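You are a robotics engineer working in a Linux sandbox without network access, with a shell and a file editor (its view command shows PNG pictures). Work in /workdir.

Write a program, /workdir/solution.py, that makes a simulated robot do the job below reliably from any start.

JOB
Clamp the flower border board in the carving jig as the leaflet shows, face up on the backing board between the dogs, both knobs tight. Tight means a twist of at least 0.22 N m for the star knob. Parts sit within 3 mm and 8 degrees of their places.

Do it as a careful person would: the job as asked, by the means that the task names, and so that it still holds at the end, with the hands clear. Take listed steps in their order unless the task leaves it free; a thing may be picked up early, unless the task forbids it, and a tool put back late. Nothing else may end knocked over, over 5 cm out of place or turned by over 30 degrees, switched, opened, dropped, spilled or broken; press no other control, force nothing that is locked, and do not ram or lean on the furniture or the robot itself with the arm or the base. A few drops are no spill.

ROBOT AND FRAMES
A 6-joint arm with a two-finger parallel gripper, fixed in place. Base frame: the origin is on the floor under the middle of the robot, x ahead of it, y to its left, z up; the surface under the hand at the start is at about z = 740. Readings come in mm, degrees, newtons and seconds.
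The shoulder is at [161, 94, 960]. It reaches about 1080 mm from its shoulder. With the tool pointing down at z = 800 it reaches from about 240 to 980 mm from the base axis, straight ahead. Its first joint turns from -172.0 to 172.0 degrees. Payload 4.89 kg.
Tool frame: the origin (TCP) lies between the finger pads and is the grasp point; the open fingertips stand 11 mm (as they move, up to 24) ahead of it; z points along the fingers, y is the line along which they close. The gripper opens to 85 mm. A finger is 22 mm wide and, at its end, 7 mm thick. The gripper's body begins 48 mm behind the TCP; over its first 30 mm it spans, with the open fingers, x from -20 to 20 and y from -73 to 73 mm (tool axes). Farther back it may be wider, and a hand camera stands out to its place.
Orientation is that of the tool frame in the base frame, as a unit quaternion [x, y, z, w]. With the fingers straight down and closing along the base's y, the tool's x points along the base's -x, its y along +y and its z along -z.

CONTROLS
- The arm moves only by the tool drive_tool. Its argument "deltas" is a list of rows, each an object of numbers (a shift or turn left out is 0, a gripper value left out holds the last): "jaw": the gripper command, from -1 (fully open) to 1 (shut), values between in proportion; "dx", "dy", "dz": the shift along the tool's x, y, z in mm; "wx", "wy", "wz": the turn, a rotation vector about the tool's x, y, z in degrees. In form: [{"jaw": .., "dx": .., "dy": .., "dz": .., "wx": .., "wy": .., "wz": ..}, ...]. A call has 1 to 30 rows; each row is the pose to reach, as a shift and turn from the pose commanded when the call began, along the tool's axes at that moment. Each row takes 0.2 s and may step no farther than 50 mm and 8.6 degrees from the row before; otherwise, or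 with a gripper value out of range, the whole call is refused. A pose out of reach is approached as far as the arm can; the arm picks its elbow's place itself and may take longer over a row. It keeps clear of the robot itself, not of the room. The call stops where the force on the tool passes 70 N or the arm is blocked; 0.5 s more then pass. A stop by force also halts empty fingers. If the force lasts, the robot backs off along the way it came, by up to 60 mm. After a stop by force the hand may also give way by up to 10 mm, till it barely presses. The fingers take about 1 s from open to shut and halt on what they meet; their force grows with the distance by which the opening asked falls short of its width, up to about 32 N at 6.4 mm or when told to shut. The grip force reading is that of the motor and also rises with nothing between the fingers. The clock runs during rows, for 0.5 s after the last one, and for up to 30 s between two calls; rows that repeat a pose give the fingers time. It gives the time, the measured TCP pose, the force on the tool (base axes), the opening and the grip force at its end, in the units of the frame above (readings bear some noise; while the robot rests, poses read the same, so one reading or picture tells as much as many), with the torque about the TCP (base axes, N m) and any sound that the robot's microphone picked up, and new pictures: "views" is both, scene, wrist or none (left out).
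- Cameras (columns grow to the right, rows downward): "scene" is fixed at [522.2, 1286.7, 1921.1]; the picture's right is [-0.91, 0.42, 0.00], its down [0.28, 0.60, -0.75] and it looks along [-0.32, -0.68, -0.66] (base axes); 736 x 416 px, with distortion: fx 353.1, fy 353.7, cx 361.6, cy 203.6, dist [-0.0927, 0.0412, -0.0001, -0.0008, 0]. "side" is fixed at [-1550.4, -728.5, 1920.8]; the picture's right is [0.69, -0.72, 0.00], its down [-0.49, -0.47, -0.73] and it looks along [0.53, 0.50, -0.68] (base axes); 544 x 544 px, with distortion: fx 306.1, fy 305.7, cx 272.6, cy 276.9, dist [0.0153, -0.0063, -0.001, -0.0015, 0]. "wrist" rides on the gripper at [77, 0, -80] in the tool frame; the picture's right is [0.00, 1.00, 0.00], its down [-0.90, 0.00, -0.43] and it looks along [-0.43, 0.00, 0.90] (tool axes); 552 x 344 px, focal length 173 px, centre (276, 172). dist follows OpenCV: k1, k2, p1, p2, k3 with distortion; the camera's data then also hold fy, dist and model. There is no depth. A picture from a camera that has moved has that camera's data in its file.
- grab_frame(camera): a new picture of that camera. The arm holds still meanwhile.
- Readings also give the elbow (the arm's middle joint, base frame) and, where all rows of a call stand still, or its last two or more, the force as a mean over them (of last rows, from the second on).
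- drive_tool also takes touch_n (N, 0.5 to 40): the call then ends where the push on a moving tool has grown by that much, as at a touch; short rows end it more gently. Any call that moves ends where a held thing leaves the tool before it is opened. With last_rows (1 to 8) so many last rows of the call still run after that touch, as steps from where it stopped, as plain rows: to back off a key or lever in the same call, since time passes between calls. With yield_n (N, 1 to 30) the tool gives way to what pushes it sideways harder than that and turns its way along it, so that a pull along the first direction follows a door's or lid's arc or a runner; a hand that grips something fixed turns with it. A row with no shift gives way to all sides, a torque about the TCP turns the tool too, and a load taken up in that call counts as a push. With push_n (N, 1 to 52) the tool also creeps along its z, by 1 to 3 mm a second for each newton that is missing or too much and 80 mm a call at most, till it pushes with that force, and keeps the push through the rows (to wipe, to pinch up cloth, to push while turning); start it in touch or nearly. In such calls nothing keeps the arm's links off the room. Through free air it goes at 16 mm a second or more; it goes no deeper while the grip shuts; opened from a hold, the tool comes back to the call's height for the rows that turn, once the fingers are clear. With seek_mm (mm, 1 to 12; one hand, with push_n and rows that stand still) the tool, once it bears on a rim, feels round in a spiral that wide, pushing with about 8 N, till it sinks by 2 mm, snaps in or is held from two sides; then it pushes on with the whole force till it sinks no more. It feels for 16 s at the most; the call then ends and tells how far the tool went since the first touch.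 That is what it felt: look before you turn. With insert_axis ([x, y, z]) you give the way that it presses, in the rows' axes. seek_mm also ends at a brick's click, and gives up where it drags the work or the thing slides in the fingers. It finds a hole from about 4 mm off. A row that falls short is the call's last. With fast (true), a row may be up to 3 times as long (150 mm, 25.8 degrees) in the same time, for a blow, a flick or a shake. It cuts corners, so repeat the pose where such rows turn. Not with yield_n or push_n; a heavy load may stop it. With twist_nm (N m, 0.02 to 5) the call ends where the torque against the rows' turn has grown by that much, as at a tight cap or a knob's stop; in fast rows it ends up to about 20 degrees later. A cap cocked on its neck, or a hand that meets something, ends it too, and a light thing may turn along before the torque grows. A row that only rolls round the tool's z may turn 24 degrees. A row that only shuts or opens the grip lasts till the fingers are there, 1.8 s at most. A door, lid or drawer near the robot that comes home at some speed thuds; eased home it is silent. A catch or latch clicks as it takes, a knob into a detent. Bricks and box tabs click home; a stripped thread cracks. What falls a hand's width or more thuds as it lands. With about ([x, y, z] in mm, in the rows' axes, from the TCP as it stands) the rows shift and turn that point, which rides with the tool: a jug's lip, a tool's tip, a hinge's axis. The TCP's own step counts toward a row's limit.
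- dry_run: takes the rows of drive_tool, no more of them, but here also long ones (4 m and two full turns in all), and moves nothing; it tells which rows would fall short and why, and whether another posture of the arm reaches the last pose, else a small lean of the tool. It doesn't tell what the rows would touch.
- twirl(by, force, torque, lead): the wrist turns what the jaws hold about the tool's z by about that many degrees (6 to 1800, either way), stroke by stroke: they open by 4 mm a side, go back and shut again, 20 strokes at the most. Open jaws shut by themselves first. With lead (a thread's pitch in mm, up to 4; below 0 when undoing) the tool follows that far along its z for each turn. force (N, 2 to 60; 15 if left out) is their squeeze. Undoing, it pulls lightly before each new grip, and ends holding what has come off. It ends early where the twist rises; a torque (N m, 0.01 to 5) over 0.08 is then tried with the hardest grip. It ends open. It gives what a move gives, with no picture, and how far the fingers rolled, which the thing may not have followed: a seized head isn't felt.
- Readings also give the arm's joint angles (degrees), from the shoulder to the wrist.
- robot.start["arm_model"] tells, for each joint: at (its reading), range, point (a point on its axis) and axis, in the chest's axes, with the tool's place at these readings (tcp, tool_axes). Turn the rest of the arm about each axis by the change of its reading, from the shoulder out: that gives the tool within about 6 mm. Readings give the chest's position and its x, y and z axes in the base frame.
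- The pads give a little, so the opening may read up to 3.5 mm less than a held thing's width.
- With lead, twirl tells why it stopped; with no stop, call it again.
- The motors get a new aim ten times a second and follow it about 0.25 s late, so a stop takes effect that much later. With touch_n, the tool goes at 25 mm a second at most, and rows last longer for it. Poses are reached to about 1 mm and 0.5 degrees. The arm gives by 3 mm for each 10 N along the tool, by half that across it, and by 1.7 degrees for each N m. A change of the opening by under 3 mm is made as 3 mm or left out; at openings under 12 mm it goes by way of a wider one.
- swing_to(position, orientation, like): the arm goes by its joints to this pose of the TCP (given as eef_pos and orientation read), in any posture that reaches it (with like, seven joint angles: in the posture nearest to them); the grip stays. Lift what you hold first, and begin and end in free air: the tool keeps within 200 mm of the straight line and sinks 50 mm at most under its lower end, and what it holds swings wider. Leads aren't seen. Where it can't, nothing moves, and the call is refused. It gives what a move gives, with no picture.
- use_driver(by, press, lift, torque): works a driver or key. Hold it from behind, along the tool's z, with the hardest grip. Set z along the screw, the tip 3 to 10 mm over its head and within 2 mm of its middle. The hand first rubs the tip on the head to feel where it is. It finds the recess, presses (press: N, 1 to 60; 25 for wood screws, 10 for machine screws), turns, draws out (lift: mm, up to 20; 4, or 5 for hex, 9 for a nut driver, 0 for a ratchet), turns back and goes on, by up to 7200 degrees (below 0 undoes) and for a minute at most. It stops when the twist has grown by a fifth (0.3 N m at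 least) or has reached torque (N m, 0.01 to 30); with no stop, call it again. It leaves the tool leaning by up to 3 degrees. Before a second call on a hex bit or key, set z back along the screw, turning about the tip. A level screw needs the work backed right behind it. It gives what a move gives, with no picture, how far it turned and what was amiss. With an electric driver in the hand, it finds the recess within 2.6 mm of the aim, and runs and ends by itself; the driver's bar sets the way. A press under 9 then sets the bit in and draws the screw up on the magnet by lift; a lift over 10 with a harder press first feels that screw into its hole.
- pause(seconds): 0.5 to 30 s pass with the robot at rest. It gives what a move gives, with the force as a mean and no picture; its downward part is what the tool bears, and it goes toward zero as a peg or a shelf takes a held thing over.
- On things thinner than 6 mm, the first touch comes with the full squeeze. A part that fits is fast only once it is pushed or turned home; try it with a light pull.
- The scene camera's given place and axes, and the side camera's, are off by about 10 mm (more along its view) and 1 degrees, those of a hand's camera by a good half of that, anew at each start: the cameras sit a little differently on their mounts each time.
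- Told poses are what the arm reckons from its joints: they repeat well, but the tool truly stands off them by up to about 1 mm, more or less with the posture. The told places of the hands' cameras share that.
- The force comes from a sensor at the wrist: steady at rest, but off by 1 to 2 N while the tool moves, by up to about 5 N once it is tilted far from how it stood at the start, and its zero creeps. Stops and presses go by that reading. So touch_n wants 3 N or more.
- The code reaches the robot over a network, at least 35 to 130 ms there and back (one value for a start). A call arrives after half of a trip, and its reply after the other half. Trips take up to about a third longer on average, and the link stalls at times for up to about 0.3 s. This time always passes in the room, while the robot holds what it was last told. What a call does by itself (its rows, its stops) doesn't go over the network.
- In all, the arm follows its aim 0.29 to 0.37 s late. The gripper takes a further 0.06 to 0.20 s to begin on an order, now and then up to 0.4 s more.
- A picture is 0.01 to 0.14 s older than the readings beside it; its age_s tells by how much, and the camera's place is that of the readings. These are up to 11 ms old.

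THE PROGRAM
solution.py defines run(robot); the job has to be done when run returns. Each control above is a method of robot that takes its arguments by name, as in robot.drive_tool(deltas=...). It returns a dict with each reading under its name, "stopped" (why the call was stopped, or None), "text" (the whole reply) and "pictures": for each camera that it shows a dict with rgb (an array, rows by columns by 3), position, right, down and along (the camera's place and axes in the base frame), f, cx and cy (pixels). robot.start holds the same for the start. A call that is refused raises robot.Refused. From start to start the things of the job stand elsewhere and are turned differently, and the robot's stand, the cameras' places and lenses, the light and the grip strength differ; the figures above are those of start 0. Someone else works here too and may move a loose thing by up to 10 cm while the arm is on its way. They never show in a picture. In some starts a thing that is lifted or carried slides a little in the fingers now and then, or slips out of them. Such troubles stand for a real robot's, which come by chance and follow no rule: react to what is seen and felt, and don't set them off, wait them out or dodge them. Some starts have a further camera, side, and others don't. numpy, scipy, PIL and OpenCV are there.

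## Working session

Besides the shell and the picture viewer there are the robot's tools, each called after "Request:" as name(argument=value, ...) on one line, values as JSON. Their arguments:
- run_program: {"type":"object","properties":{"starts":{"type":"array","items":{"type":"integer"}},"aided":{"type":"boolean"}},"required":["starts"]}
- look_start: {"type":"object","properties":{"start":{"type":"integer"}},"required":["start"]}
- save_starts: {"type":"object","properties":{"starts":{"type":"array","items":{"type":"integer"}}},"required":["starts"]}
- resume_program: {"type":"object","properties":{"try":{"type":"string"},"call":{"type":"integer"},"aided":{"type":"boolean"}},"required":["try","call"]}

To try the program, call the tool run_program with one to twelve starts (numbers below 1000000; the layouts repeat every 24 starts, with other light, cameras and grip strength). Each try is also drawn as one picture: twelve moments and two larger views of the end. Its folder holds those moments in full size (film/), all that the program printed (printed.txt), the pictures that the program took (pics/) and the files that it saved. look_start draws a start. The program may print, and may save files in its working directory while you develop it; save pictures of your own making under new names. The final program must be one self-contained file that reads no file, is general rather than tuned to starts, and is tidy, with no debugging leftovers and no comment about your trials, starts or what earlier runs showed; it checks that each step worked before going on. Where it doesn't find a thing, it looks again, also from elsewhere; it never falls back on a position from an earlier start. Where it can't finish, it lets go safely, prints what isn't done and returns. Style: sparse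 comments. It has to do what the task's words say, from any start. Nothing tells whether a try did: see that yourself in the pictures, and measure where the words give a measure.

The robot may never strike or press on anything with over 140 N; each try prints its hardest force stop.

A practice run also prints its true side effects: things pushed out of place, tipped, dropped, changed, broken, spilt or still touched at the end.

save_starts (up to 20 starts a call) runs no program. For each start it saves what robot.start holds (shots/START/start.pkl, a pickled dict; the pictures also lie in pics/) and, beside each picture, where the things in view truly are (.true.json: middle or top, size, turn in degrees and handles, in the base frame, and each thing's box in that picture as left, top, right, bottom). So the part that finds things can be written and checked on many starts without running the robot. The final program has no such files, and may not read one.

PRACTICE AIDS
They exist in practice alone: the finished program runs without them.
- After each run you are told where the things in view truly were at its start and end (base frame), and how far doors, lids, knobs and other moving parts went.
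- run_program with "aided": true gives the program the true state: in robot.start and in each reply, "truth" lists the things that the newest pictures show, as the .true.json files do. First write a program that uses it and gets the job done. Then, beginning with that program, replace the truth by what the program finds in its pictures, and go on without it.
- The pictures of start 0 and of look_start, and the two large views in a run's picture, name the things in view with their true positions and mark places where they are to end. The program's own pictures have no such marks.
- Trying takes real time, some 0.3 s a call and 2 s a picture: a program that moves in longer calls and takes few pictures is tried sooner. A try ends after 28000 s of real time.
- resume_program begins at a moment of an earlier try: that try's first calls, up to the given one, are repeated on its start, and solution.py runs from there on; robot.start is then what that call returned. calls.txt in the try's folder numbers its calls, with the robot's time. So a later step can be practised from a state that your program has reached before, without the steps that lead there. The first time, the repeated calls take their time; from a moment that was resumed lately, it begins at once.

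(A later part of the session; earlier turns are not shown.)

```bash
cd /workdir && cat src/d_model.py src/e_see.py
```

```text
# ---------------------------------------------------------------- things and grasps

@dataclass
class Block:
    """A box, or a cylinder along its z, that the hand has to keep off."""
    pose: Pose
    half: tuple
    round: bool = False

    def distance(self, points):
        local = self.pose.inverse()(points)
        if self.round:
            local = np.stack([np.hypot(local[..., 0], local[..., 1]), 0 * local[..., 0], local[..., 2]], -1)
        outside = abs(local) - self.half
        return np.linalg.norm(np.maximum(outside, 0), axis=-1) + np.minimum(outside.max(-1), 0)

    def hides(self, eye, points):
        start, ends = self.pose.inverse()(eye), self.pose.inverse()(points)
        rays = np.where(abs(ends - start) < 1e-6, 1e-6, ends - start)
        half = np.array(self.half) - 0.7
        low, high = (-half - start) / rays, (half - start) / rays
        enter, leave = np.minimum(low, high).max(-1), np.maximum(low, high).min(-1)
        return (enter < leave) & (enter < 1) & (leave > 0)


def block(x0, x1, y0, y1, z0, z1):
    return Block(flat_pose((x0 + x1) / 2, (y0 + y1) / 2, (z0 + z1) / 2),
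                 (abs(x1 - x0) / 2, abs(y1 - y0) / 2, (z1 - z0) / 2))


FIXTURE = [block(-2000, 300, -450, 330, BENCH - 60, BENCH),
           block(-PLATE[0], PLATE[0], -PLATE[1], PLATE[1], BENCH - 20, 0),
           block(RACK_X - 18, RACK_X + 18, RACK_Y - 108, RACK_Y + 108, BENCH - 20, 0)]
for end in (-1, 1):
    FIXTURE += [block(end * 134, end * 158, -21, 21, -5, 36),
                block(end * 134, end * 158, 15, 21, 30, 42), block(end * 134, end * 158, -21, -15, 30, 42),
                Block(flat_pose(end * STUD_X, 0, STUD_TOP / 2), (4, 4, STUD_TOP / 2), True)]


def disc(radius, z, x=0.0, y=0.0, count=24):
    angles = np.linspace(0, 2 * np.pi, count, endpoint=False)
    return np.c_[x + radius * np.cos(angles), y + radius * np.sin(angles), np.full(count, float(z))]


def slab(length, width, height):
    return [corners(-length / 2, length / 2, -width / 2, width / 2, -height / 2, height / 2)]


def star():
    lobes = [np.r_[disc(6, -2, x, y, 12), disc(6, 10, x, y, 12)] for x, y, _ in disc(13.4, 0, count=6)]
    return [np.r_[disc(9, -11), disc(9, 11)], np.r_[disc(16, -2), disc(16, 10)], *lobes]


@dataclass(eq=False)
class Kind:
    """A kind of part: its frame is in its middle, with z up as it sits in the jig."""
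    name: str
    half: tuple
    pieces: list
    period: int
    grip_height: float = 0.0
    round: bool = False


DOG = Kind("bench dog", (12, 12, 25), [np.r_[disc(12, -5), disc(12, 22), disc(9.5, 25)],
                                       np.r_[disc(7, -25), disc(7, -5)]], 30, 10, True)
BACKING = Kind("backing board", (110, 28, 8), slab(220, 56, 16), 180)
FLOWER = Kind("flower board", (110, 28, 10), slab(220, 56, 20), 180)
BAR = Kind("clamp bar", (30, 14, 8), slab(60, 28, 16), 180)
KNOB = Kind("star knob", (20, 20, 11), star(), 60, 4, True)
KINDS = (FLOWER, BACKING, BAR, KNOB, DOG)


@dataclass(eq=False)
class Part:
    kind: Kind
    pose: Pose

    @property
    def block(self):
        return Block(self.pose, self.kind.half, self.kind.round)

    @property
    def points(self):
        return self.pose(np.concatenate(self.kind.pieces))

    @property
    def surface(self):
        x, y, z = self.kind.half
        if not self.kind.round:
            return self.pose(shell(-x, x, -y, y, -z, z, 8))
        points = np.concatenate(self.kind.pieces)
        return self.pose(np.r_[points, (points[:24] + points[24:48]) / 2])

    @property
    def bottom(self):
        return self.points[:, 2].min()


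def shell(x0, x1, y0, y1, z0, z1, step):
    axes = [np.linspace(a, b, int(np.ceil(abs(b - a) / step)) + 1) for a, b in ((x0, x1), (y0, y1), (z0, z1))]
    points = np.stack(np.meshgrid(*axes, indexing="ij"), -1)
    outer = np.ones(points.shape[:3], bool)
    outer[1:-1, 1:-1, 1:-1] = False
    return points[outer]


@lru_cache
def hand_points(opening):
    """Points on the gripper, the wrist and the camera, in the tool frame."""
    half, tip = opening / 2, fingertip(opening)
    finger = np.r_[shell(-11, 11, half, half + 7.5, tip - 38, tip, 5.5),
                   shell(-8, 8, half + 7, half + 14, tip - 45, tip - 12, 6),
                   shell(-15, 15, half, half + 34, tip - 62, tip - 42, 8),
                   shell(-20, 20, 0, 58 + 0.18 * opening, -80, -48, 10)]
    body = [disc(42 if z > -150 else 50, z) for z in range(-75, -300, -15)]
    return np.concatenate([finger, finger * [1, -1, 1], *body, shell(45, 102, -28, 28, -115, -66, 9)])


def clearance(points, blocks):
    return min((float(each.distance(points).min()) for each in blocks), default=np.inf)


def is_clear(points, blocks, margin):
    return all(each.distance(points).min() > margin for each in blocks)


@dataclass
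class Grasp:
    held: Pose
    width: float
    opening: float

    def tool(self, pose):
        """The tool's pose with the held part at a pose."""
        return pose @ self.held.inverse()


def closing_lines(kind):
    """(line in the part's frame, width along it, cost) for each way to close the jaws on a part."""
    lines = [(sign * line, 2 * half, 40 * (1 - line[1])) for line, half in zip(np.eye(3), kind.half)
             for sign in (1, -1) if half < 35 and (line[2] or not kind.round)]
    if kind is DOG:
        lines += [(line, 24, 0) for line in disc(1, 0, count=12)]
    if kind is KNOB:
        lines += [(line, 40, 40) if index % 2 else (line, 34.4, 0) for index, line in enumerate(disc(1, 0, count=12))]
    return lines


def grasps(part, cramped):
    """Grasps on a part as it lies, the plain and firm ones first."""
    options = []
    depths, gaps = ((6.5, 2, -2, -5), (8, 4)) if cramped else ((8, 6.5, 5, 2), (16, 8))
    asides = (0, 20, -20, 38, -38, 92, -92) if part.kind.half[0] > 50 else (0, 5, -5, 10, -10)
    for line, width, cost in closing_lines(part.kind):
        y = part.pose.R @ line
        if abs(y[2]) > 0.55:
            continue
        z = (y * y[2] - UP) / np.sqrt(1 - y[2] ** 2)
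        plumb = np.c_[np.cross(y, z), y, z]
        middle = part.pose([0, 0, 0 if line[2] else part.kind.grip_height])
        cost += 60 * abs(y[2]) + abs(wrap(heading(plumb[:, 0]) - 90)) / 16
        for tilt in (0, -12, 12, -20, 20, -28, 30, -40, -50, -60):
            axes = plumb @ turn([0, -tilt, 0])
            reach = 10 * np.cos(np.radians(tilt)) + 11 * abs(np.sin(np.radians(tilt)))
            tcp = middle - z * reach - axes[:, 2] * (fingertip(width) - 10)
            for depth, aside, gap in itertools.product(depths, asides, gaps):
                if abs(aside) == 10 and abs(tilt) < 25:
                    continue
                tool = Pose(tcp + z * depth + plumb[:, 0] * aside, axes)
                awkward = 1.2 * abs(tilt) + 0.9 * (8 - depth) ** 2 + 9 * abs(aside) ** 0.5 + 1.5 * (16 - gap)
                options.append((cost + awkward, Grasp(tool.inverse() @ part.pose, width, width + gap)))
    return [grasp for _, grasp in sorted(options, key=lambda option: option[0])]




# ---------------------------------------------------------------- seeing the parts

# Lit and shaded colour of each material, as shades relative to the bench.
PALETTE = {"bench": [(0.02, 0.0, 0.2), (0.0, 0.0, -0.7)],
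           "worn bench": [(0.14, 0.04, 0.35), (0.07, 0.02, 0.0)],
           "plate": [(0.29, 0.13, 0.6), (0.35, 0.22, -0.35)],
           "paper": [(0.05, -0.24, 1.0), (0.05, -0.2, 0.4)],
           BACKING: [(0.2, 0.04, 0.87), (0.26, 0.15, 0.0)],
           FLOWER: [(0.6, 0.14, 0.3), (0.73, 0.42, -0.65)],
           BAR: [(0.57, 0.28, 0.42), (0.72, 0.6, -0.65)],
           DOG: [(0.36, -0.05, -0.05), (0.44, 0.1, -0.75)],
           KNOB: [(0.06, -0.22, -0.25), (0.09, -0.17, -1.2)]}
SPREAD = np.float32([0.04, 0.045, 0.14])
ON_BENCH = np.array([15.0, 15, 0, 0, 0, 15])
ON_STUD = np.array([2.0, 2, 10, 0, 0, 15])
ANYHOW = np.array([15.0, 15, 10, 15, 15, 15])


def bench_colour(view, usual=None):
    places = grid(np.arange(-450, 270, 8), np.arange(-140, 220, 8), BENCH)
    pixels = view.project(places)
    bare = view.sees(pixels) & ((abs(places[..., 0]) > 180) | (abs(places[..., 1]) > 105))
    colours = shades(view.sample(view.smooth, pixels))[bare]
    if usual is not None:
        colours = colours[(abs(colours - usual) < [0.1, 0.08, 0.5]).all(1)]
    return np.median(colours, 0) if len(colours) > 60 else usual


def read_colours(view, usual):
    """Give the view each material's share of every pixel."""
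    colours = (shades(view.smooth) - np.float32(bench_colour(view, usual))) / SPREAD
    weights = {}
    for material, ends in PALETTE.items():
        lit, shaded = np.float32(ends) / SPREAD
        off, line = colours - lit, shaded - lit
        off -= np.clip(off @ line / (line @ line), 0, 1)[..., None] * line
        weights[material] = (1 + (off ** 2).sum(-1) / 6) ** -4
    total = sum(weights.values()) + 0.01
    view.like = {material: weight / total for material, weight in weights.items()}
    view.like[FLOWER], view.like[BAR] = (view.like[FLOWER] + 0.6 * view.like[BAR], view.like[BAR] + 0.3 * view.like[FLOWER])
    return view


def outline(part, view, blocks):
    """Visible points of the silhouette in the part's frame, their normals in the picture, and the visible share."""
    if view.camera.inverse()(part.points)[:, 2].min() < 10:
        return np.zeros((0, 3)), np.zeros((0, 2)), 0.0
    pieces, hulls = part.kind.pieces, []
    if not part.kind.round:
        upper = abs(part.pose.R[2]).argmax()
        pieces = pieces + [pieces[0][pieces[0][:, upper] * part.pose.R[2, upper] > 0]]
    for piece in pieces:
        pixels = view.project(part.pose(piece))
        order = cv2.convexHull(np.float32(pixels), returnPoints=False)[:, 0]
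        sides = np.roll(pixels[order], -1, 0) - pixels[order]
        normals = sides[:, ::-1] * [1, -1] / np.maximum(np.linalg.norm(sides, axis=1, keepdims=True), 1e-9)
        hulls.append((piece[order], normals, (normals * pixels[order]).sum(1)))
    found = []
    for ring, normals, _ in hulls:
        sides = np.roll(ring, -1, 0) - ring
        lengths = np.linalg.norm(sides, axis=1)
        stations = np.arange(0.7, lengths.sum(), 1.4 + part.kind.half[0] / 50)
        side = np.searchsorted(np.cumsum(lengths), stations)
        points = ring[side] + sides[side] * (1 - (np.cumsum(lengths)[side] - stations) / lengths[side])[:, None]
        pixels = view.project(part.pose(points))
        outer = np.all([(pixels @ edges.T - limits).max(1) > -0.05 for _, edges, limits in hulls], 0)
        found.append(np.c_[points, normals[side]][outer | (not part.kind.round)])
    points, normals = np.split(np.concatenate(found), [3], 1)
    places = part.pose(points)
    pixels = view.project(places)
    visible = view.sees(pixels + 2 * normals) & view.sees(pixels - 2 * normals)
    for each in blocks:
        visible &= ~each.hides(view.camera.p, places)
    return points[visible], normals[visible], float(visible.mean())


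def edge_offsets(view, kind, pixels, normals, reach):
    """How far along each normal the part's edge shows, and how clearly."""
    steps = np.arange(-reach - 2, reach + 2.1, 0.5)
    lines = pixels[:, None] + normals[:, None] * steps[:, None]
    colours, like = view.sample(view.smooth, lines), view.sample(view.like[kind], lines)
    change = colours[:, 6:-2] - colours[:, 2:-6]
    change = np.linalg.norm(change - 0.5 * change.mean(2, keepdims=True), axis=2)
    change *= 25 / (20 + colours.mean((1, 2)))[:, None]
    strength = change * (0.05 + like[:, :-8]) * (1 - 0.75 * like[:, 8:]) * view.sees(lines[:, 4:-4])
    steps = steps[4:-4]
    peak = steps[(np.sqrt(strength) * np.exp(-0.5 * (steps / reach) ** 2)).argmax(1)]
    near = abs(steps - peak[:, None]) < 1.6
    weight = np.maximum(change - 0.6 * (change * near).max(1, keepdims=True), 0) * near + 1e-9
    return weight @ steps / weight.sum(1), np.clip((strength * near).max(1) / 2, 0, 1)


def fit(part, views, blocks, freedom, axes=np.eye(3), reaches=(8, 6, 4, 3, 2, 2)):
    """Lay the part's silhouette on the pictures. Returns the part and how well it fits, from 0 to 1."""
    def moved(x):
        shift, spin = (x[:6] * freedom).reshape(2, 3) @ axes.T
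        if part.kind is DOG:
            spin -= part.pose.R[:, 2] * (part.pose.R[:, 2] @ spin)
        return Pose(part.pose.p + shift, turn(spin) @ part.pose.R)

    x, agreement = np.zeros(7), 0.0
    for reach in reaches:
        pose, rows, says, fills, shown = moved(x), [], [], [], 0.0
        trials = [moved(x + 1e-3 * unit) for unit in np.eye(7)[:6]]
        for view in views:
            points, normals, share = outline(Part(part.kind, pose), view, blocks)
            if len(points) > 8:
                pixels = view.project(pose(points))
                slopes = [((view.project(trial(points)) - pixels) * normals).sum(1) / 1e-3 for trial in trials]
                rows.append(np.c_[np.transpose(slopes), np.full(len(points), 0.2),
                                  np.transpose(edge_offsets(view, part.kind, pixels, normals, reach))])
                says.append(1 / np.maximum((normals @ normals.T > 0.7).sum(1), 10))
                fills.append(view.sample(view.like[part.kind], view.project(pose(points * 0.7))[None])[0])
                shown += share
        if not rows:
            return part, 0.0
        slopes, offsets, clarity = np.split(np.concatenate(rows), [7, 8], 1)
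        offsets, clarity, step = offsets[:, 0] - 0.2 * x[6], clarity[:, 0], np.zeros(7)
        for _ in range(4):
            weight = clarity / (1 + ((offsets - slopes @ step) / (0.3 * reach)) ** 2) ** 1.5 * 2 / reach
            step = np.linalg.solve(slopes.T * weight @ slopes + np.eye(7), slopes.T * weight @ offsets - x)
        x += step
        agreement = (np.average(clarity / (1 + (offsets - slopes @ step) ** 4), weights=np.concatenate(says))
                     * min(1, shown / 0.35) * min(1, np.concatenate(fills).mean() / 0.55))
    return Part(part.kind, moved(x)), float(agreement)


def rests(kind):
    """Ways in which a part can lie on a level top, the right way up first."""
    side, end, over = turn([90, 0, 0]), turn([0, 90, 0]), turn([180, 0, 0])
    return [np.eye(3)] + {DOG: [end, over], KNOB: [turn([0, 48, 0]), end, over], BAR: [side, end]}.get(kind, [side])


def level(places, parts):
    """Height of the broad top that a thing at these places would lie on."""
    heights = np.full(places.shape[:-1], BENCH)
    for each in FIXTURE[1:3] + [part.block for part in parts if part.kind in (BACKING, FLOWER)]:
        inside = (abs(each.pose.inverse()(places * [1, 1, 0] + UP * each.pose.p[2])[..., :2]) < each.half[:2]).all(-1)
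        heights[inside] = np.maximum(heights[inside], each.pose.p[2] + each.half[2])
    return heights


def search(kind, views, known, rest, lift=0.0, count=4, step=2):
    """Rough poses where the pictures may show a part of this kind, other than the known parts."""
    shape = np.concatenate(kind.pieces) @ rest.T
    places = grid(np.arange(-520, 300, step), np.arange(-280, 270, step), 0)
    places[..., 2] = level(places, known) + lift
    alike = [part.points for part in known if part.kind is kind or (kind is BAR and part.kind is FLOWER and part.bottom < -20)]
    alike += [corners(end * 134, end * 158, -21, 21, 0, 42) for end in (-1, 1) if kind is DOG]
    total, seen = np.zeros((2, *places.shape[:2]), np.float32)
    for view in views:
        like = view.like[kind].copy()
        for points in alike:
            if view.camera.inverse()(points)[:, 2].min() > 10:
                cv2.fillConvexPoly(like, cv2.convexHull(np.int32(np.round(view.project(points)))), 0)
        pixels = view.project(places + UP * 0.8 * np.ptp(shape[:, 2]))
        total += view.sample(like, pixels) * view.sees(pixels)
        seen += view.sees(pixels)
    evidence = total / np.maximum(seen, 1)
    middle = int(np.linalg.norm(shape[:, :2], axis=1).max() / step) + 6
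    best, best_yaw = np.zeros((2, *seen.shape), np.float32)
    for yaw in range(0, kind.period if rest[2, 2] ** 2 > 0.5 else 360, 4 if kind.half[0] > 50 else 15):
        inside = np.zeros((2 * middle + 1,) * 2, np.float32)
        for piece in kind.pieces:
            cells = (piece @ (yawed(yaw) @ rest).T)[:, :2] / step + middle
            cv2.fillConvexPoly(inside, cv2.convexHull(np.int32(np.round(cells))), 1)
        ring = cv2.dilate(inside, np.ones((9, 9))) - cv2.dilate(inside, np.ones((3, 3)))
        score = cv2.filter2D(evidence, -1, inside / inside.sum() - 0.8 * ring / ring.sum())
        best_yaw[score > best] = yaw
        best = np.maximum(best, score)
    found = []
    while len(found) < count and best.max() > 0.2:
        row, column = np.unravel_index(best.argmax(), best.shape)
        found.append(Part(kind, Pose(places[row, column] - UP * shape[:, 2].min(), yawed(best_yaw[row, column]) @ rest)))
        cv2.circle(best, (int(column), int(row)), int(kind.half[0] / step), 0, -1)
    return found


def rosette_side(board, view):
    """Above 0 if the carved rosette, paler than the drawn ones, shows at the board's +x end."""
    def paleness(end):
        pixels = view.project(board.pose(grid(end * np.arange(52, 80, 2), np.arange(-14, 15, 2), 10)))
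        return shades(view.sample(view.smooth, pixels))[view.sees(pixels)] @ [-2, 0, 1]

    ahead, behind = paleness(1), paleness(-1)
    return np.median(ahead) - np.median(behind) if min(len(ahead), len(behind)) > 80 else 0.0


def leaflet_blocks(views):
    """The leaflet that leans back behind the jig, found by the line where it meets the bench."""
    places = grid(np.arange(-330, 280, 4), np.arange(-100, -300, -2), BENCH)
    foot = []
    for view in views:
        pixels = view.project(places)
        paper = cv2.erode(view.sample(view.like["paper"], pixels) * view.sees(pixels), np.ones((3, 3))) > 0.5
        bench = view.sample(view.like["bench"] + view.like["worn bench"], pixels) * view.sees(pixels) > 0.5
        foot += [places[row, column] for column, row in enumerate(paper.argmax(0))
                 if row > 5 and bench[row - 5, column]]
    best, blocks = 15, []
    for yaw in range(-40, 41):
        local = np.reshape(foot, (-1, 3)) @ yawed(yaw)
        near = abs(local[:, 1, None] - local[:, 1]) < 4
        if len(foot) and near.sum(1).max() > best:
            line = local[near[near.sum(1).argmax()]]
            best, middle = len(line), [line[:, 0].min() + LEAFLET[0] - 4, np.median(line[:, 1]) + 2, BENCH]
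            pose = Pose(yawed(yaw) @ middle, yawed(yaw) @ turn([35, 0, 0]))
            blocks = [Block(pose.nudged([0, -LEAFLET[1], LEAFLET[2], 0, 0, 0]), np.add(LEAFLET, [10, 0, 0]))]
    return blocks


def sightings(kind, views, known, blocks):
    """(fit, part) for what may be a part of this kind, lying or leaning in any way, the best first."""
    found = []
    for rest, lift in itertools.product(rests(kind), (0, 14, 30)):
        for guess in search(kind, views, known, rest, lift, 3):
            lying, merit = fit(guess, views, blocks, ON_BENCH)
            leaning, other = fit(lying, views, blocks, ANYHOW, reaches=(6, 4, 3, 2, 2))
            found += [(merit - 0.15 * (lift > 0), lying), (other - 0.12, leaning)]
    return sorted(found, key=lambda sighting: -sighting[0])
```

```bash
cd /workdir && cat src/f_job.py
```

```text
# ---------------------------------------------------------------- the job

STEPS = ([Part(DOG, flat_pose(x, y, 5)) for y in (41, -41) for x in (-65, 65)]
         + [Part(BACKING, flat_pose(0, 0, 8)), Part(FLOWER, flat_pose(0, 0, 26))]
         + [Part(kind, flat_pose(x, 0, z)) for kind, z in ((BAR, 44), (KNOB, 70)) for x in (STUD_X, -STUD_X)])
ATTEMPTS = 10
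ROOMY, CRAMPED = 2.4, 0.6
DOG_HOLES = [flat_pose(RACK_X, RACK_Y + y, 5) for y in (81, 27, -27, -81)] + [flat_pose(x, y, 5) for x, y, _ in HOLES]

# Views as x, y, z, yaw and tilt of the tool.
JIG_VIEWS = [(0, 0, 280, -90, -10), (0, -60, 280, -90, -20), (-90, 40, 280, -90, -10), (90, 40, 280, -90, -10)]
HOLE_VIEWS = [(0, -40, 150, -90, 0), (0, 0, 125, 0, 0), (0, 0, 125, 70, 0), (0, -30, 125, -90, 28),
              (0, 0, 125, 180, 0), (0, 20, 170, -90, -25)]
BENCH_VIEWS = [(40, 20, 230, -90, -15), (-250, 20, 230, -90, -15)]
FURTHER_VIEWS = [(-380, -40, 210, -180, -15), (-80, -70, 210, -180, -15), (-40, -70, 210, 0, -15),
                 (200, -70, 170, 0, -15)]


def rests_on(upper, lower):
    """Whether one step's part bears on another's."""
    beside = abs(upper.pose.p[0] - lower.pose.p[0]) > upper.kind.half[0] + lower.kind.half[0]
    return DOG not in (upper.kind, lower.kind) and upper.pose.p[2] > lower.pose.p[2] and not beside


class Job:
    def __init__(self, robot):
        self.arm = Arm(robot)
        self.bench = None
        self.leaflet = []
        self.placed, self.loose = {}, []
        self.tight = set()
        self.load, self.grasp = None, None

    @property
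    def parts(self):
        return [*self.placed.values(), *self.loose]

    def blocks(self, without=None):
        return FIXTURE + self.leaflet + [part.block for part in self.parts if part is not without]

    def missing(self, kind):
        return sum(step.kind is kind for step in STEPS) - sum(part.kind is kind for part in self.parts)

    @property
    def holding(self):
        return self.load is not None and abs(self.arm.opening - self.grasp.width) < 7

    # Moving about

    def way(self, target, body, turning_place):
        """Stops on the lowest way to a pose over the target that passes everything, and the poses along it."""
        start, blocks = self.arm.tool, self.blocks()
        for height in np.arange(target.p[2], max(target.p[2], 260) + 1, 6):
            stops = [start.raised(max(height - start.p[2], 0)), target.raised(height - target.p[2])]
            if turning_place is not None:
                stops[1:1] = [Pose(np.r_[turning_place[:2], height], axes) for axes in (start.R, target.R)]
            poses = [pose for leg in zip(stops, stops[1:]) for pose in self.arm.path(*leg, 20)]
            if all(is_clear(pose(body), blocks, 11) for pose in stops[:1] + poses[::-1]):
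                break
        return stops, poses

    def cross(self, target, opening=None):
        """Go to the target, or to a pose right over it. The hand turns on the way, or where the arm has reach for it."""
        arm = self.arm
        body = hand_points(round(max(arm.opening, opening or 0)))
        if self.load:
            body = np.r_[body, Part(self.load, self.grasp.held).surface]
        for turning_place in (None, target.p, arm.tool.p, (0, 80), None):
            (rise, *stops), poses = self.way(target, body, turning_place)
            if all(arm.solve(pose) is not None for pose in poses):
                break
        return ((rise.p[2] < arm.tool.p[2] + 1 or arm.move(rise, 25))
                and all(arm.move(stop, opening=opening) for stop in stops))

    def go(self, target, opening=None):
        return self.cross(target, opening) and (self.arm.tool.p[2] < target.p[2] + 3 or self.arm.move(target))

    def has_room(self, tool, blocks, openings, margin=ROOMY):
        if not all(is_clear(tool(hand_points(opening)), blocks, margin) for opening in openings):
            return False
        wrist = self.arm.wrist_points(tool)
        return wrist is not None and is_clear(wrist, blocks, 65)

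    def view_from(self, x, y, z, yaw, tilt):
        """Bring the camera to about this view, nearer to the robot if need be. Returns whether it is there."""
        robot = self.arm.frame.inverse()([0, 0, 0]) * [1, 1, 0]
        for nearer in (0, 20, 40, 70, 100):
            pose = Pose([x, y, z] + robot / np.linalg.norm(robot) * nearer, hand_axes(yaw, tilt))
            if self.has_room(pose, self.blocks(), [85], 20):
                return self.go(pose, 85)
        return False

    def look(self):
        view = self.arm.look()
        if self.bench is None:
            self.bench = bench_colour(view)
        return read_colours(view, self.bench)

    def looks(self, places):
        return [self.look() for place in places if self.view_from(*place)]

    def close_looks(self, spot):
        """Pictures of a spot from three sides."""
        views = []
        for yaw in (-90, -10, -170, 60, 120):
            if len(views) < 3:
                views += self.looks([(*(spot + yawed(yaw) @ [15, 0, 105]), yaw, 0)])
        return views

    # Finding things

    def find_jig(self):
        arm = self.arm
        home = arm.told_tool
        views = [View(picture, home if name == "wrist" else None) for name, picture in arm.reply["pictures"].items()]
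        for bearing in (0, 50, -50, None):
            for guess in ranked_guesses(views)[:3]:
                arm.frame = guess
                for place in JIG_VIEWS:
                    jig = self.view_from(*place) and match_holes(arm.look())
                    if jig:
                        arm.frame = guess @ jig
                        return
            if bearing is not None:
                arm.frame = flat_pose(0, 0, 0)
                arm.move(Pose(yawed(bearing) @ [600, 0, home.p[2]], hand_axes(bearing + 180, -15)))
                views = [arm.look()]
        raise Trouble("the carving jig was not found")

    def measure_jig(self):
        """Fix the jig's frame and the camera's seat by looking at the dog holes from all sides."""
        arm, seen = self.arm, []
        for count, place in enumerate(HOLE_VIEWS * 2, 1):
            if self.view_from(*place):
                view = arm.look()
                rims = hole_rims(view)
                if len(rims) >= 4:
                    seen.append((view, rims))
                    frame, mount, error = calibrate(seen, arm.frame, arm.mount)
                    if error < 0.6 and np.linalg.norm(frame.p - arm.frame.p) < 30:
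                        arm.frame, arm.mount = frame, mount
                    else:
                        seen.pop()
            if count >= len(HOLE_VIEWS) and len(seen) >= 5:
                return
        raise Trouble("the dog holes could not be measured")

    def is_new(self, part):
        return all(other.block.distance(part.pose.p) > 2 for other in self.parts)

    def note(self, part, views):
        if part.kind is FLOWER and sum(rosette_side(part, view) for view in views) < 0:
            part = Part(FLOWER, part.pose.nudged([0, 0, 0, 0, 0, 180]))
        self.loose.append(part)

    def note_upright(self, views):
        for kind in filter(self.missing, KINDS):
            guesses = [step for step in STEPS if step.kind is kind]
            guesses += ([Part(DOG, pose) for pose in DOG_HOLES] if kind is DOG
                        else search(kind, views, self.parts, np.eye(3), count=6))
            fits = [fit(guess, views, self.blocks()[1:], ON_BENCH) for guess in guesses if self.is_new(guess)]
            for part, merit in sorted(fits, key=lambda each: -each[1]):
                if merit > 0.72 and self.missing(kind) and self.is_new(part):
                    self.note(part, views)

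    def note_fallen(self, kind, views):
        tried = []
        for merit, rough in sightings(kind, views, self.parts, self.blocks()[1:]):
            spot, size = rough.pose.p, kind.half[0]
            if merit < 0.25 or len(tried) == 4 or not self.missing(kind):
                return
            if self.is_new(rough) and all(np.linalg.norm(spot - other) > 30 + size / 2 for other in tried):
                tried.append(spot)
                close = self.close_looks(spot)
                for merit, part in sightings(kind, close, self.parts, self.blocks()[1:]):
                    if merit > 0.55 and np.linalg.norm(part.pose.p - spot) < 40 + size and self.is_new(part):
                        self.note(part, close)
                        break

    def in_place(self, part, views, leeway):
        """The part as the pictures show it where it is meant to sit, or None. Looks closer if in doubt."""
        for closer in (False, True):
            views = self.close_looks(part.pose.p) if closer else views
            seen, merit = fit(part, views, self.blocks(part)[1:], ON_BENCH)
            near = np.linalg.norm(seen.pose.p - part.pose.p) < leeway + (part.kind.half[0] < 50)
            square = part.kind.round or np.linalg.norm(rotation_between(part.pose.R, seen.pose.R)) < 5
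            right_way = part.kind is not FLOWER or sum(rosette_side(seen, view) for view in views) > 0.1
            if merit > 0.65 and near and square and right_way:
                return seen
        return None

    def check_placed(self, views):
        """Strike off the parts that are no longer in their places, and what was put on top of them."""
        for step in reversed(STEPS):
            above = [other for other in self.placed if rests_on(other, step)]
            hidden = any(np.allclose(other.pose.p[:2], step.pose.p[:2]) for other in above)
            if step in self.placed and not hidden and not self.in_place(self.placed[step], views, 2.6):
                if self.tight.intersection(above):
                    raise Trouble(f"the {step.kind.name} has moved under a tightened knob")
                for other in above + [step]:
                    del self.placed[other]
                self.tight.discard(step)

    def survey(self):
        """Check the parts that were put in, and find the others."""
        views = self.looks(BENCH_VIEWS)
        self.leaflet = leaflet_blocks(views) or self.leaflet
        self.loose = []
        self.check_placed(views)
        self.note_upright(views)
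        if any(map(self.missing, KINDS)):
            views += self.looks(FURTHER_VIEWS)
            self.note_upright(views)
            for kind in filter(self.missing, KINDS):
                self.note_fallen(kind, views)

    # Planning

    def reachable(self, grasp, goals, blocks, margin=ROOMY):
        """The first of the goals at which the hand has room to let go."""
        for goal in goals:
            tool = grasp.tool(goal)
            if (tool.R[2, 2] < -0.45 and abs(tool.R[2, 1]) < 0.55
                    and self.has_room(tool, blocks, [grasp.width + 10], margin)
                    and self.has_room(tool.raised(70), blocks, [])):
                return goal
        return None

    def plan(self, part, goals, without, margin):
        """A grasp on the part and the goal that it can be taken to, or None."""
        blocks = self.blocks(without)
        others = [other.block for other in self.loose if other is not without]
        if not is_clear(part.surface + 8 * UP, blocks[len(FIXTURE):], -4):
            return None
        goals = [goal for goal in goals if all(is_clear(Part(part.kind, goal.raised(lift)).surface, others, -0.5)
                                               for lift in (0, 20))]
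        goals.sort(key=lambda goal: np.linalg.norm(rotation_between(part.pose.R, goal.R)))
        uprights = np.reshape([goal.R[2] for goal in goals], (-1, 3))
        for grasp in grasps(part, margin < ROOMY) if goals else []:
            if (uprights @ grasp.held.R[2] < -0.45).any():
                tool = grasp.tool(part.pose)
                goal = (is_clear(tool(hand_points(grasp.opening)), [part.block], 0.5)
                        and self.has_room(tool, blocks, [grasp.opening, grasp.width], margin)
                        and self.has_room(tool.raised(70), blocks, []) and self.reachable(grasp, goals, blocks, margin))
                if goal:
                    return grasp, goal
        return None

    def bench_places(self, part, rest):
        """Poses on the freest patch of the bench where a part can be put down to be gripped anew."""
        blocks = self.blocks(part)[1:]
        spots = grid(np.arange(-340, 101, 40), np.arange(-40, 161, 40), BENCH).reshape(-1, 3)
        spot = max(spots, key=lambda spot: clearance(spot, blocks))
        height = -Part(part.kind, Pose(np.zeros(3), rest)).bottom
        poses = [Pose(spot + UP * height, yawed(yaw) @ rest) for yaw in range(0, 360, 45)]
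        return [pose for pose in poses if is_clear(Part(part.kind, pose).surface, blocks, 10)]

    def candidates(self, step):
        parts = [part for part in self.loose if part.kind is step.kind]
        return sorted(parts, key=lambda part: np.linalg.norm(part.pose.p - step.pose.p))

    def fittings(self, step, margin):
        """(part, goals, final) for taking a part to its place, or to the bench for a better grip."""
        turns = [0] if step.kind is FLOWER else range(0, 360, step.kind.period)
        goals = [step.pose.nudged([0, 0, 0, 0, 0, yaw]) for yaw in turns]
        if step.kind in (BACKING, BAR):
            goals += [goal.nudged([0, 0, 0, 180, 0, 0]) for goal in goals]
        for part in self.candidates(step):
            yield part, goals, True
        for part, rest in itertools.product(self.candidates(step), rests(step.kind)):
            places = self.bench_places(part, rest)
            yield part, [pose for pose in places if self.plan(Part(part.kind, pose), goals, part, margin)], False

    def clearings(self, step, margin):
        """The same for just laying aside what is on the step's place, or is at or next to a part for it."""
        wanted = [part.block for part in [step] + self.candidates(step)]
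        parts = [part for part in self.loose if not is_clear(part.surface, wanted, 15)]
        for part in sorted(parts, key=lambda part: (is_clear(part.surface, wanted[:1], 15), -part.pose.p[2])):
            for rest in rests(part.kind):
                yield part, self.bench_places(part, rest), False

    def choose(self, step):
        """A loose part, a grasp, where to take it and whether that is its place."""
        for errands, margin in itertools.product((self.fittings, self.clearings), (ROOMY, CRAMPED)):
            for part, goals, final in errands(step, margin):
                plan = self.plan(part, goals, part, margin)
                if plan:
                    return part, *plan, final
        return None

    # Handling

    def reach_for(self, part, grasp):
        """Bring the open fingers round a part, looking on the way whether it still lies there."""
        for height in (85, 30):
            target = grasp.tool(part.pose).raised(height)
            if not (self.go(target, grasp.opening) if height > 30 else self.arm.move(target)):
                return False
            seen, merit = fit(part, [self.look()], self.blocks(part)[1:], ON_BENCH)
            part.pose = seen.pose
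            if merit < 0.6 or not self.has_room(grasp.tool(part.pose), self.blocks(part), [grasp.opening], CRAMPED - 1):
                return False
        if np.linalg.norm(grasp.tool(part.pose).p[:2] - self.arm.tool.p[:2]) > 3:
            self.arm.move(grasp.tool(part.pose).raised(30))
        return self.arm.move(grasp.tool(part.pose), 5, touch_n=8)

    def pick(self, part, grasp):
        arm = self.arm
        if self.reach_for(part, grasp):
            arm.set_jaws(0)
            place = arm.tool.inverse()(part.pose.p)
            place[1] = grasp.held.p[1]
            self.load, self.grasp = part.kind, Grasp(Pose(place, grasp.held.R), grasp.width, grasp.opening)
            if self.holding and arm.move(arm.tool.raised(25), 8) and self.holding:
                self.loose.remove(part)
                return True
        return False

    def check_grip(self):
        """Look how the load sits in the fingers, and allow for it if it has slid."""
        view, held = self.look(), self.grasp.held
        freedom = np.array([2 * (self.load.half[0] < 50), 0.5, 3, 0, 3, 1])
        seen, merit = fit(Part(self.load, view.tool @ held), [view], [], freedom, view.tool.R, (8, 6, 4, 3, 2, 2))
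        now = view.tool.inverse() @ seen.pose
        now.p[1] = held.p[1]
        slid = np.linalg.norm(Part(self.load, now).points - Part(self.load, held).points, axis=1).max()
        if merit > 0.7 and slid > 2.3:
            self.grasp.held = now

    def lower(self, goal, fitted, slack=5.5):
        """Carry the load to a pose and lower it till it bears. Returns whether it bears at the right height."""
        arm = self.arm
        if not self.cross(self.grasp.tool(goal).raised(40)):
            return False
        self.check_grip()
        target = self.grasp.tool(goal)
        if np.linalg.norm(target.p[:2] - arm.tool.p[:2]) > 1.5:
            arm.move(target.raised(arm.tool.p[2] - target.p[2]))
        if self.holding:
            arm.move(target.raised(-6 if fitted else -20), 5, touch_n=6)
        if self.holding and fitted and arm.tool.p[2] > target.p[2] + 2.5:
            arm.feel_in()
        left = arm.tool.p[2] - target.p[2]
        return self.holding and (-slack < left < 3 if fitted else left < 8)

    def let_go(self):
        """Open the fingers and draw them up."""
        arm = self.arm
        if self.load:
            arm.set_jaws(max(arm.opening, self.grasp.width) + 10)
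        self.load = None
        arm.move(arm.tool.raised(75), 25)

    def put_aside(self):
        """Lay a load that is still in the hand on the bench."""
        if self.holding:
            part = Part(self.load, self.arm.tool @ self.grasp.held)
            for rest in rests(self.load):
                goal = self.reachable(self.grasp, self.bench_places(part, rest), self.blocks())
                if goal and self.lower(goal, False):
                    break
            else:
                if self.holding:
                    self.arm.move(self.arm.tool.raised(-200), 5, touch_n=6)
        self.let_go()

    def put_in(self, step):
        choice = self.choose(step)
        if not choice:
            return False
        part, grasp, goal, final = choice
        if not self.pick(part, grasp):
            self.let_go()
        elif not any(self.holding and self.lower(goal, final, slack) for slack in (2, 5.5, 5.5)):
            self.put_aside()
        else:
            self.let_go()
            seen = final and self.in_place(Part(step.kind, goal), [self.look()], 2.0)
            if seen:
                self.placed[step] = seen if step.kind is KNOB else Part(step.kind, goal)
        return step in self.placed

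    def find_on_stud(self, knob):
        """See how far a knob has been turned and run down. Returns whether it is seen."""
        x, y, _ = knob.pose.p
        for closer in (False, True):
            views = self.close_looks(knob.pose.p) if closer else [self.look()]
            fits = [fit(Part(KNOB, flat_pose(x, y, SEATED + 3, yaw)), views, self.blocks(knob)[1:], ON_STUD)
                    for yaw in (0, 20, 40)]
            seen, merit = max(fits, key=lambda each: each[1])
            if merit > 0.7:
                knob.pose = seen.pose
                return True
        return False

    def tighten(self, step):
        arm, knob, twist = self.arm, self.placed[step], 0.0
        flats, yaw = heading(knob.pose.R[:, 0]) + 30, heading(arm.tool.R[:, 1]) - 90
        tool = Pose(knob.pose.p + UP * (fingertip(34.4) - 4), hand_axes(yaw + wrap(flats - yaw, 60)))
        if self.go(tool.raised(35), 50) and arm.move(tool, 5, touch_n=8) and any(arm.twirl() for _ in range(4)):
            twist = arm.wring()
        arm.set_jaws(50)
        self.let_go()
        if self.find_on_stud(knob) and knob.pose.p[2] < SEATED + 3.5 and twist > TIGHT:
            self.tight.add(step)
        return step in self.tight

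    def open_steps(self):
        return [step for step in STEPS if step not in (self.tight if step.kind is KNOB else self.placed)]

    def work(self):
        """Do the steps in order, looking everything over after each sort of part and after each mishap."""
        self.find_jig()
        self.measure_jig()
        self.survey()
        attempts = Counter()
        while steps := self.open_steps():
            for step in (step for step in steps if step.kind is steps[0].kind):
                attempts[step] += 1
                if attempts[step] > ATTEMPTS:
                    raise Trouble(f"a {step.kind.name} could not be fitted")
                if not ((step in self.placed or self.put_in(step)) and (step.kind is not KNOB or self.tighten(step))):
                    break
            self.survey()


def run(robot):
    job = Job(robot)
    try:
        job.work()
        print("The flower border board is clamped and both knobs are tight.")
    except (Trouble, robot.Refused) as trouble:
        undone = ", ".join(step.kind.name for step in job.open_steps())
        print(f"Stopped: {trouble}. Not done: {undone or 'seating the board'}.")
        job.put_aside()
```

```bash
cd /workdir && cat dev/wrap.py dev/drop.py dev/ev.py dev/sum.sh dev/lib.py dev/ed.py; ls runs | tail -30
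```

```text
import pickle, time, traceback
OUT = []; LOG = []
def say(*a): OUT.append(' '.join(map(str, a)))
class Guard(BaseException): pass
class Rec:
    def __init__(s, robot):
        s.robot = robot; s.start = robot.start; s.Refused = robot.Refused; s.truth = None; s.n = 0
    def __getattr__(s, k):
        f = getattr(s.robot, k)
        def g(**kw):
            s.n += 1
            if s.n > 1100: raise Guard('too many calls')
            r = f(**kw)
            if k == 'grab_frame': s.truth = r.get('truth'); s.pic = r['pictures'][kw['camera']]
            ex = [l[:110] for l in r['text'].split('\n') if not l.startswith(('t:','eef','orien','ft_','gripper_w','grasp_f','joint','elbow','chest','mean f','taken')) and 'changed by as much' not in l and 'it sank and bears' not in l]
            if ex: say('      >', s.n, k, r.get('t'), ex)
            return r
        return g
def short(x):
    if isinstance(x, Part): return f"{x.kind.name}{x.pose.p.round(1).tolist()}y{heading(x.pose.R[:,0]):.0f}t{np.degrees(np.arccos(np.clip(x.pose.R[2,2],-1,1))):.0f}"
    if isinstance(x, Pose): return f"P{x.p.round(1).tolist()}"
    if isinstance(x, Grasp): return f"G{x.held.p.round(1).tolist()}w{x.width}/{x.opening}"
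    if isinstance(x, Kind): return x.name
    if isinstance(x, float): return '%.2f' % x
    if isinstance(x, (tuple, list)): return '(' + ' '.join(map(short, x)) + ')' if len(x) < 12 and not (x and isinstance(x[0], View)) else '..'
    if isinstance(x, np.ndarray): return str(x.round(1).tolist())
    return str(x)
JOB = []; TAG = ['']
def trace(cls, name, extra=lambda s: ''):
    f = getattr(cls, name)
    def g(s, *a, **k):
        old = TAG[0]; TAG[0] = name; t = time.process_time(); pre = short(a)
        try: r = f(s, *a, **k)
        finally: TAG[0] = old
        arm = JOB[0].arm
        say(f"{arm.robot.n} t{arm.reply['t']:.0f} L{len(LOG)} {name}", pre, '=', short(r), extra(s), 'cpu%.0f' % (time.process_time() - t) if time.process_time() - t > 3 else '')
        return r
    setattr(cls, name, g)
for n in ('find_jig', 'choose', 'reach_for', 'put_aside', 'in_place', 'note_fallen', 'find_on_stud'): trace(Job, n)
trace(Job, 'measure_jig', lambda s: short((s.arm.frame, heading(s.arm.frame.R[:, 0]), s.arm.mount)))
trace(Job, 'survey', lambda s: short(s.loose))
trace(Job, 'pick', lambda s: f'w{s.arm.opening} tilt{np.degrees(np.arcsin(s.arm.tool.R[2,0])):.0f}')
trace(Job, 'check_grip', lambda s: short(s.grasp))
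trace(Job, 'lower', lambda s: f'w{s.arm.opening} at{short(s.arm.tool @ s.grasp.held)} tilt{np.degrees(np.arcsin(s.arm.tool.R[2,0])):.0f}')
trace(Job, 'tighten'); trace(Job, 'put_in')
trace(Arm, 'twirl', lambda s: f"{s.reply.get('fingers rolled')} z{s.tool.p[2]:.1f} j{s.angles[5]:.0f} F{s.reply['ft_force']}")
trace(Arm, 'twist', lambda s: f'w{s.opening} g{s.reply["grasp_force"]}'); trace(Arm, 'wring')
_look = Arm.look
def look(arm):
    v = _look(arm); j = JOB[0]
    LOG.append(dict(tag=TAG[0], pic=arm.robot.pic, tool=(arm.told_tool.p, arm.told_tool.R), opening=arm.opening, truth=arm.robot.truth, frame=(arm.frame.p, arm.frame.R), mount=arm.mount, t=arm.reply['t'], n=arm.robot.n, bench=j.bench,
                    known=[(p.kind.name, p.pose.p, p.pose.R, p in j.placed.values()) for p in j.parts], load=j.load and (j.load.name, j.grasp.held.p, j.grasp.held.R)))
    return v
Arm.look = look
_fit = fit
def fit(part, views, *a, **k):
    r = _fit(part, views, *a, **k)
    if TAG[0] in ('reach_for', 'check_grip', 'in_place', 'find_on_stud'):
        say('    fit', TAG[0], 'q%.2f' % r[1], (r[0].pose.p - part.pose.p).round(1).tolist(), rotation_between(part.pose.R, r[0].pose.R).round(1).tolist())
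    return r
_init = Job.__init__
def init(s, robot): _init(s, robot); JOB[:] = [s]
Job.__init__ = init
_run = run
def run(robot):
    del OUT[:], LOG[:]
    try: _run(Rec(robot))
    except BaseException: say(traceback.format_exc()); print('CRASH', traceback.format_exc()[-300:])
    finally: pickle.dump(LOG, open('log.pkl', 'wb')); open('out.txt', 'w').write('\n'.join(OUT) + '\n')


DROP = {DOG: 0.3, BACKING: 0.6, FLOWER: 0.6, BAR: 0.5, KNOB: 0.7}
ST = {}
_drive = Arm.drive
def drive(arm, rows, opening=None, **options):
    j = JOB[0]
    if ST.get('job') is not j: ST.update(job=j, rng=np.random.default_rng(int(arm.robot.start['pictures']['wrist']['rgb'].sum())), done=set())
    if j.load and TAG[0] == 'lower' and len(j.placed) not in ST['done'] and not options and np.hypot(*(arm.tool.R @ rows[-1][:3])[:2]) > 60:
        ST['done'].add(len(j.placed))
        if ST['rng'].random() < DROP[j.load]:
            k = int(ST['rng'].integers(0, len(rows) - 1))
            deltas = [dict(zip(ROW_KEYS, map(float, row))) for row in rows[:k + 3]]
            for d in deltas[k:]: d['jaw'] = 1 - (arm.opening + 14) / 42.5
            arm.reply = arm.robot.drive_tool(deltas=deltas)
            arm.set_jaws(0)
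            say('FORCED DROP', j.load.name, short(arm.tool), k, len(rows))
            return 'left'
    return _drive(arm, rows, opening, **options)
Arm.drive = drive
def skip(s, step): s.tight.add(step); return True
Job.tighten = skip
_survey = Job.survey
def survey(s, *a):
    n = len(LOG); _survey(s, *a); seen = []
    for l in LOG[n:]:
        for t in l['truth'] or []:
            p = s.arm.frame.inverse()(t['centre'])
            if t['name'].split()[-1] in ('dog', 'board', 'bar', 'knob') and t['name'] in ('bench dog', 'pale backing board', 'flower border board', 'clamp bar', 'star knob') and all(np.linalg.norm(p - q) > 3 for q in seen):
                seen.append(p)
                d = min(np.linalg.norm(p - q.pose.p) for q in s.parts)
                if d > 2.5 or t['tilt'] > 3: say('   TRUE', t['name'], p.round(0).tolist(), 'tilt', t['tilt'], 'off %.1f' % d)
Job.survey = survey
import sys,re
for r in sys.argv[1:]:
    print('==',r);L=open(f'/workdir/runs/{r}/out.txt').read().split('\n');on=False;fits=[]
    for l in L:
        l=l.replace('bench dog','dog').replace('backing board','back').replace('flower board','flow').replace('clamp bar','bar').replace('star knob','knob').replace('.0,',',').replace('.0]',']').replace(', ',',')
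        if l.strip().startswith('fit '): fits.append(l.split()[2]);continue
        if 'FORCED' in l or '= False' in l or 'left the' in l or 'Traceback' in l: on=True
        if on and not (' in_place' in l and 'None' not in l) and not re.search(r' (put_in|check_grip|reach_for|put_aside|note_fallen|twirl|twist) ',l) and 'first touch' not in l and '> ' not in l[:9] or ('force' in l and on):
            if ' survey ' in l: l=l.split(' survey')[0]+' survey '+' '.join(x for x in re.findall(r'[a-z]+\[[^\]]*\]y-?\d+t\d+',l) if not x.endswith('t0'))
            if ' choose ' in l: l=l.split(' choose')[0]+' choose'+l.split('=')[1]
            if ' pick ' in l or ' lower ' in l or 'in_place' in l: l=re.sub(r'\(.*\) = ','',l)
            print(l[:150].rstrip(),*fits)
        if not re.search(r' (check_grip|reach_for) ',l) and '> ' not in l[:9]: fits=[]
        if ' put_in ' in l and '= True' in l: on=False
for r in "$@"; do echo == $r; grep 'False\|= None\|wring\|knob_pose (\|> .*\(drive\|stopped\)\|put_aside\|Trace\|cpu' /workdir/runs/$r/out.txt | grep -v 'twirl\|check_grip\|first touch' | cut -c1-170 | sed 's/survey () = None.*\(cpu[0-9]*\)/survey \1/'; grep 'fit ' /workdir/runs/$r/out.txt | awk '{q=substr($3,2)+0; if ($2!="knob_pose" && (!($2 in m) || q<m[$2])) m[$2]=q} END {for (k in m) printf "%s %.2f  ", k, m[k]; print ""}'; done
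import sys,glob,time,pickle
sys.path.insert(0,'/workdir/dev')
from lg import *
import os
for f in sorted(glob.glob('/workdir/src/[a-f]_*.py')): exec(compile(open(f).read(),f,'exec'))
np.set_printoptions(suppress=True,linewidth=200,precision=2)
KN={"bench dog":DOG,"pale backing board":BACKING,"flower border board":FLOWER,"clamp bar":BAR,"star knob":KNOB}
RUNS=['011_start8']+['012_start%d'%i for i in (1,5,6,11,19,2,3,4,7,9,10)]
def raw(l): return View(l['pic'],Pose(*l['tool']),l['opening'])
def recal(r,L,verbose=False):
    f=f'/workdir/runs/{r}/cal.pkl'
    if os.path.exists(f) and not verbose:
        p,R,m=pickle.load(open(f,'rb'));return Pose(p,R),m
    frame=Pose(*L[0]['frame']);mount=np.zeros(6)
    frame=frame@match_holes(raw(L[0]).place(frame,mount));S=[]
    for l in L:
        if l['tag']=='cal':
            v=raw(l).place(frame,mount);S.append((v,hole_rims(v)));frame,mount,rms=calibrate(S,frame,mount)
    if verbose: print(r,[len(x) for _,x in S],frame.p,round(heading(frame.R[:,0]),2),mount,round(rms,2))
    pickle.dump((frame.p,frame.R,mount),open(f,'wb'));return frame,mount
def truth(l,frame):
    out=[]
    for t in l['truth']:
        if t['name'] in KN:
            p=Part(KN[t['name']],frame.inverse()@flat_pose(*t['centre'],t['yaw']));p.tilt=t['tilt'];p.raw=t;out.append(p)
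    return out
USUAL=[None]
def view(l,fr,m): return read_colours(raw(l).place(fr,m),USUAL[0])
def setup(r):
    L=load(r);fr,m=recal(r,L);USUAL[0]=bench_colour(raw([l for l in L if l['tag']=='survey'][0]).place(fr,m));return L,fr,m
def draw(v,parts,k=4,pad=25,blocks=(),txt='',size=None):
    px=v.project(parts[0].points);c=(px.min(0)+px.max(0))/2;h=size or max(px.max(0)-px.min(0))/2+pad
    k=200/h;M=np.array([[k,0,200-k*c[0]],[0,k,200-k*c[1]]])
    im=cv2.warpAffine((255*(v.rgb/255.)**.75).astype(np.uint8),M,(400,400),flags=cv2.INTER_CUBIC)
    for p,col in zip(parts,[(0,255,255),(255,255,0),(255,0,255)]):
        P,N,_=outline(p,v,blocks)
        for q in v.project(p.pose(P)): cv2.circle(im,tuple(((q*k+M[:,2])*16).astype(int).tolist()),12,col,-1,cv2.LINE_AA,4)
    return lab(im,txt)
def jv(l):
    v=raw(l).place(Pose(*l['frame']),l['mount']);return read_colours(v,l['bench'] if l['bench'] is not None else bench_colour(v))
def known(l):
    N={k.name:k for k in (DOG,BACKING,FLOWER,BAR,KNOB)}
    return [Part(N[n],Pose(p,R)) for n,p,R,_ in l['known']],[pl for *_,pl in l['known']]
class _R: pass
def job_at(r,i):
    L=load(r);l=L[i];s=int(r.split('start')[1])%24;rb=_R();rb.start=pickle.load(open(f'/workdir/shots/{s}/start.pkl','rb'));j=Job(rb)
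    j.arm.frame=Pose(*l['frame']);j.arm.mount=l['mount'];j.bench=l['bench']
    j.leaflet=leaflet_blocks([jv(x) for x in L if x['tag']=='survey'][:2]) if 0 else leaflet_blocks([jv(x) for x in [x for x in L if x['tag']=='survey'][:2]])
    for p,pl in zip(*known(l)):
        if pl: j.placed[min((s for s in STEPS if s.kind is p.kind),key=lambda s:np.linalg.norm(s.pose.p-p.pose.p))]=p
        else: j.loose.append(p)
    return j,L
def sub(f,a,b,new):
    s=open(f).read();i=s.index(a);j=s.index(b,i) if b else len(s);open(f,'w').write(s[:i]+new+s[j:])
def rep(f,a,b):
    s=open(f).read();assert a in s,a;open(f,'w').write(s.replace(a,b))
A,B,C,D,E,F=['/workdir/src/'+n+'.py' for n in 'a_head b_view c_arm d_model e_see f_job'.split()]
012_start7
012_start9
013_start1
014_start1
015_start1
015_start19
015_start23
015_start6
016_start1
016_start10
016_start19
016_start2
016_start4
016_start8
017_start11
017_start13
017_start3
017_start5
017_start7
017_start9
018_start5
019_start5
020_start12
020_start14
020_start15
020_start16
020_start17
020_start18
020_start20
020_start5
```

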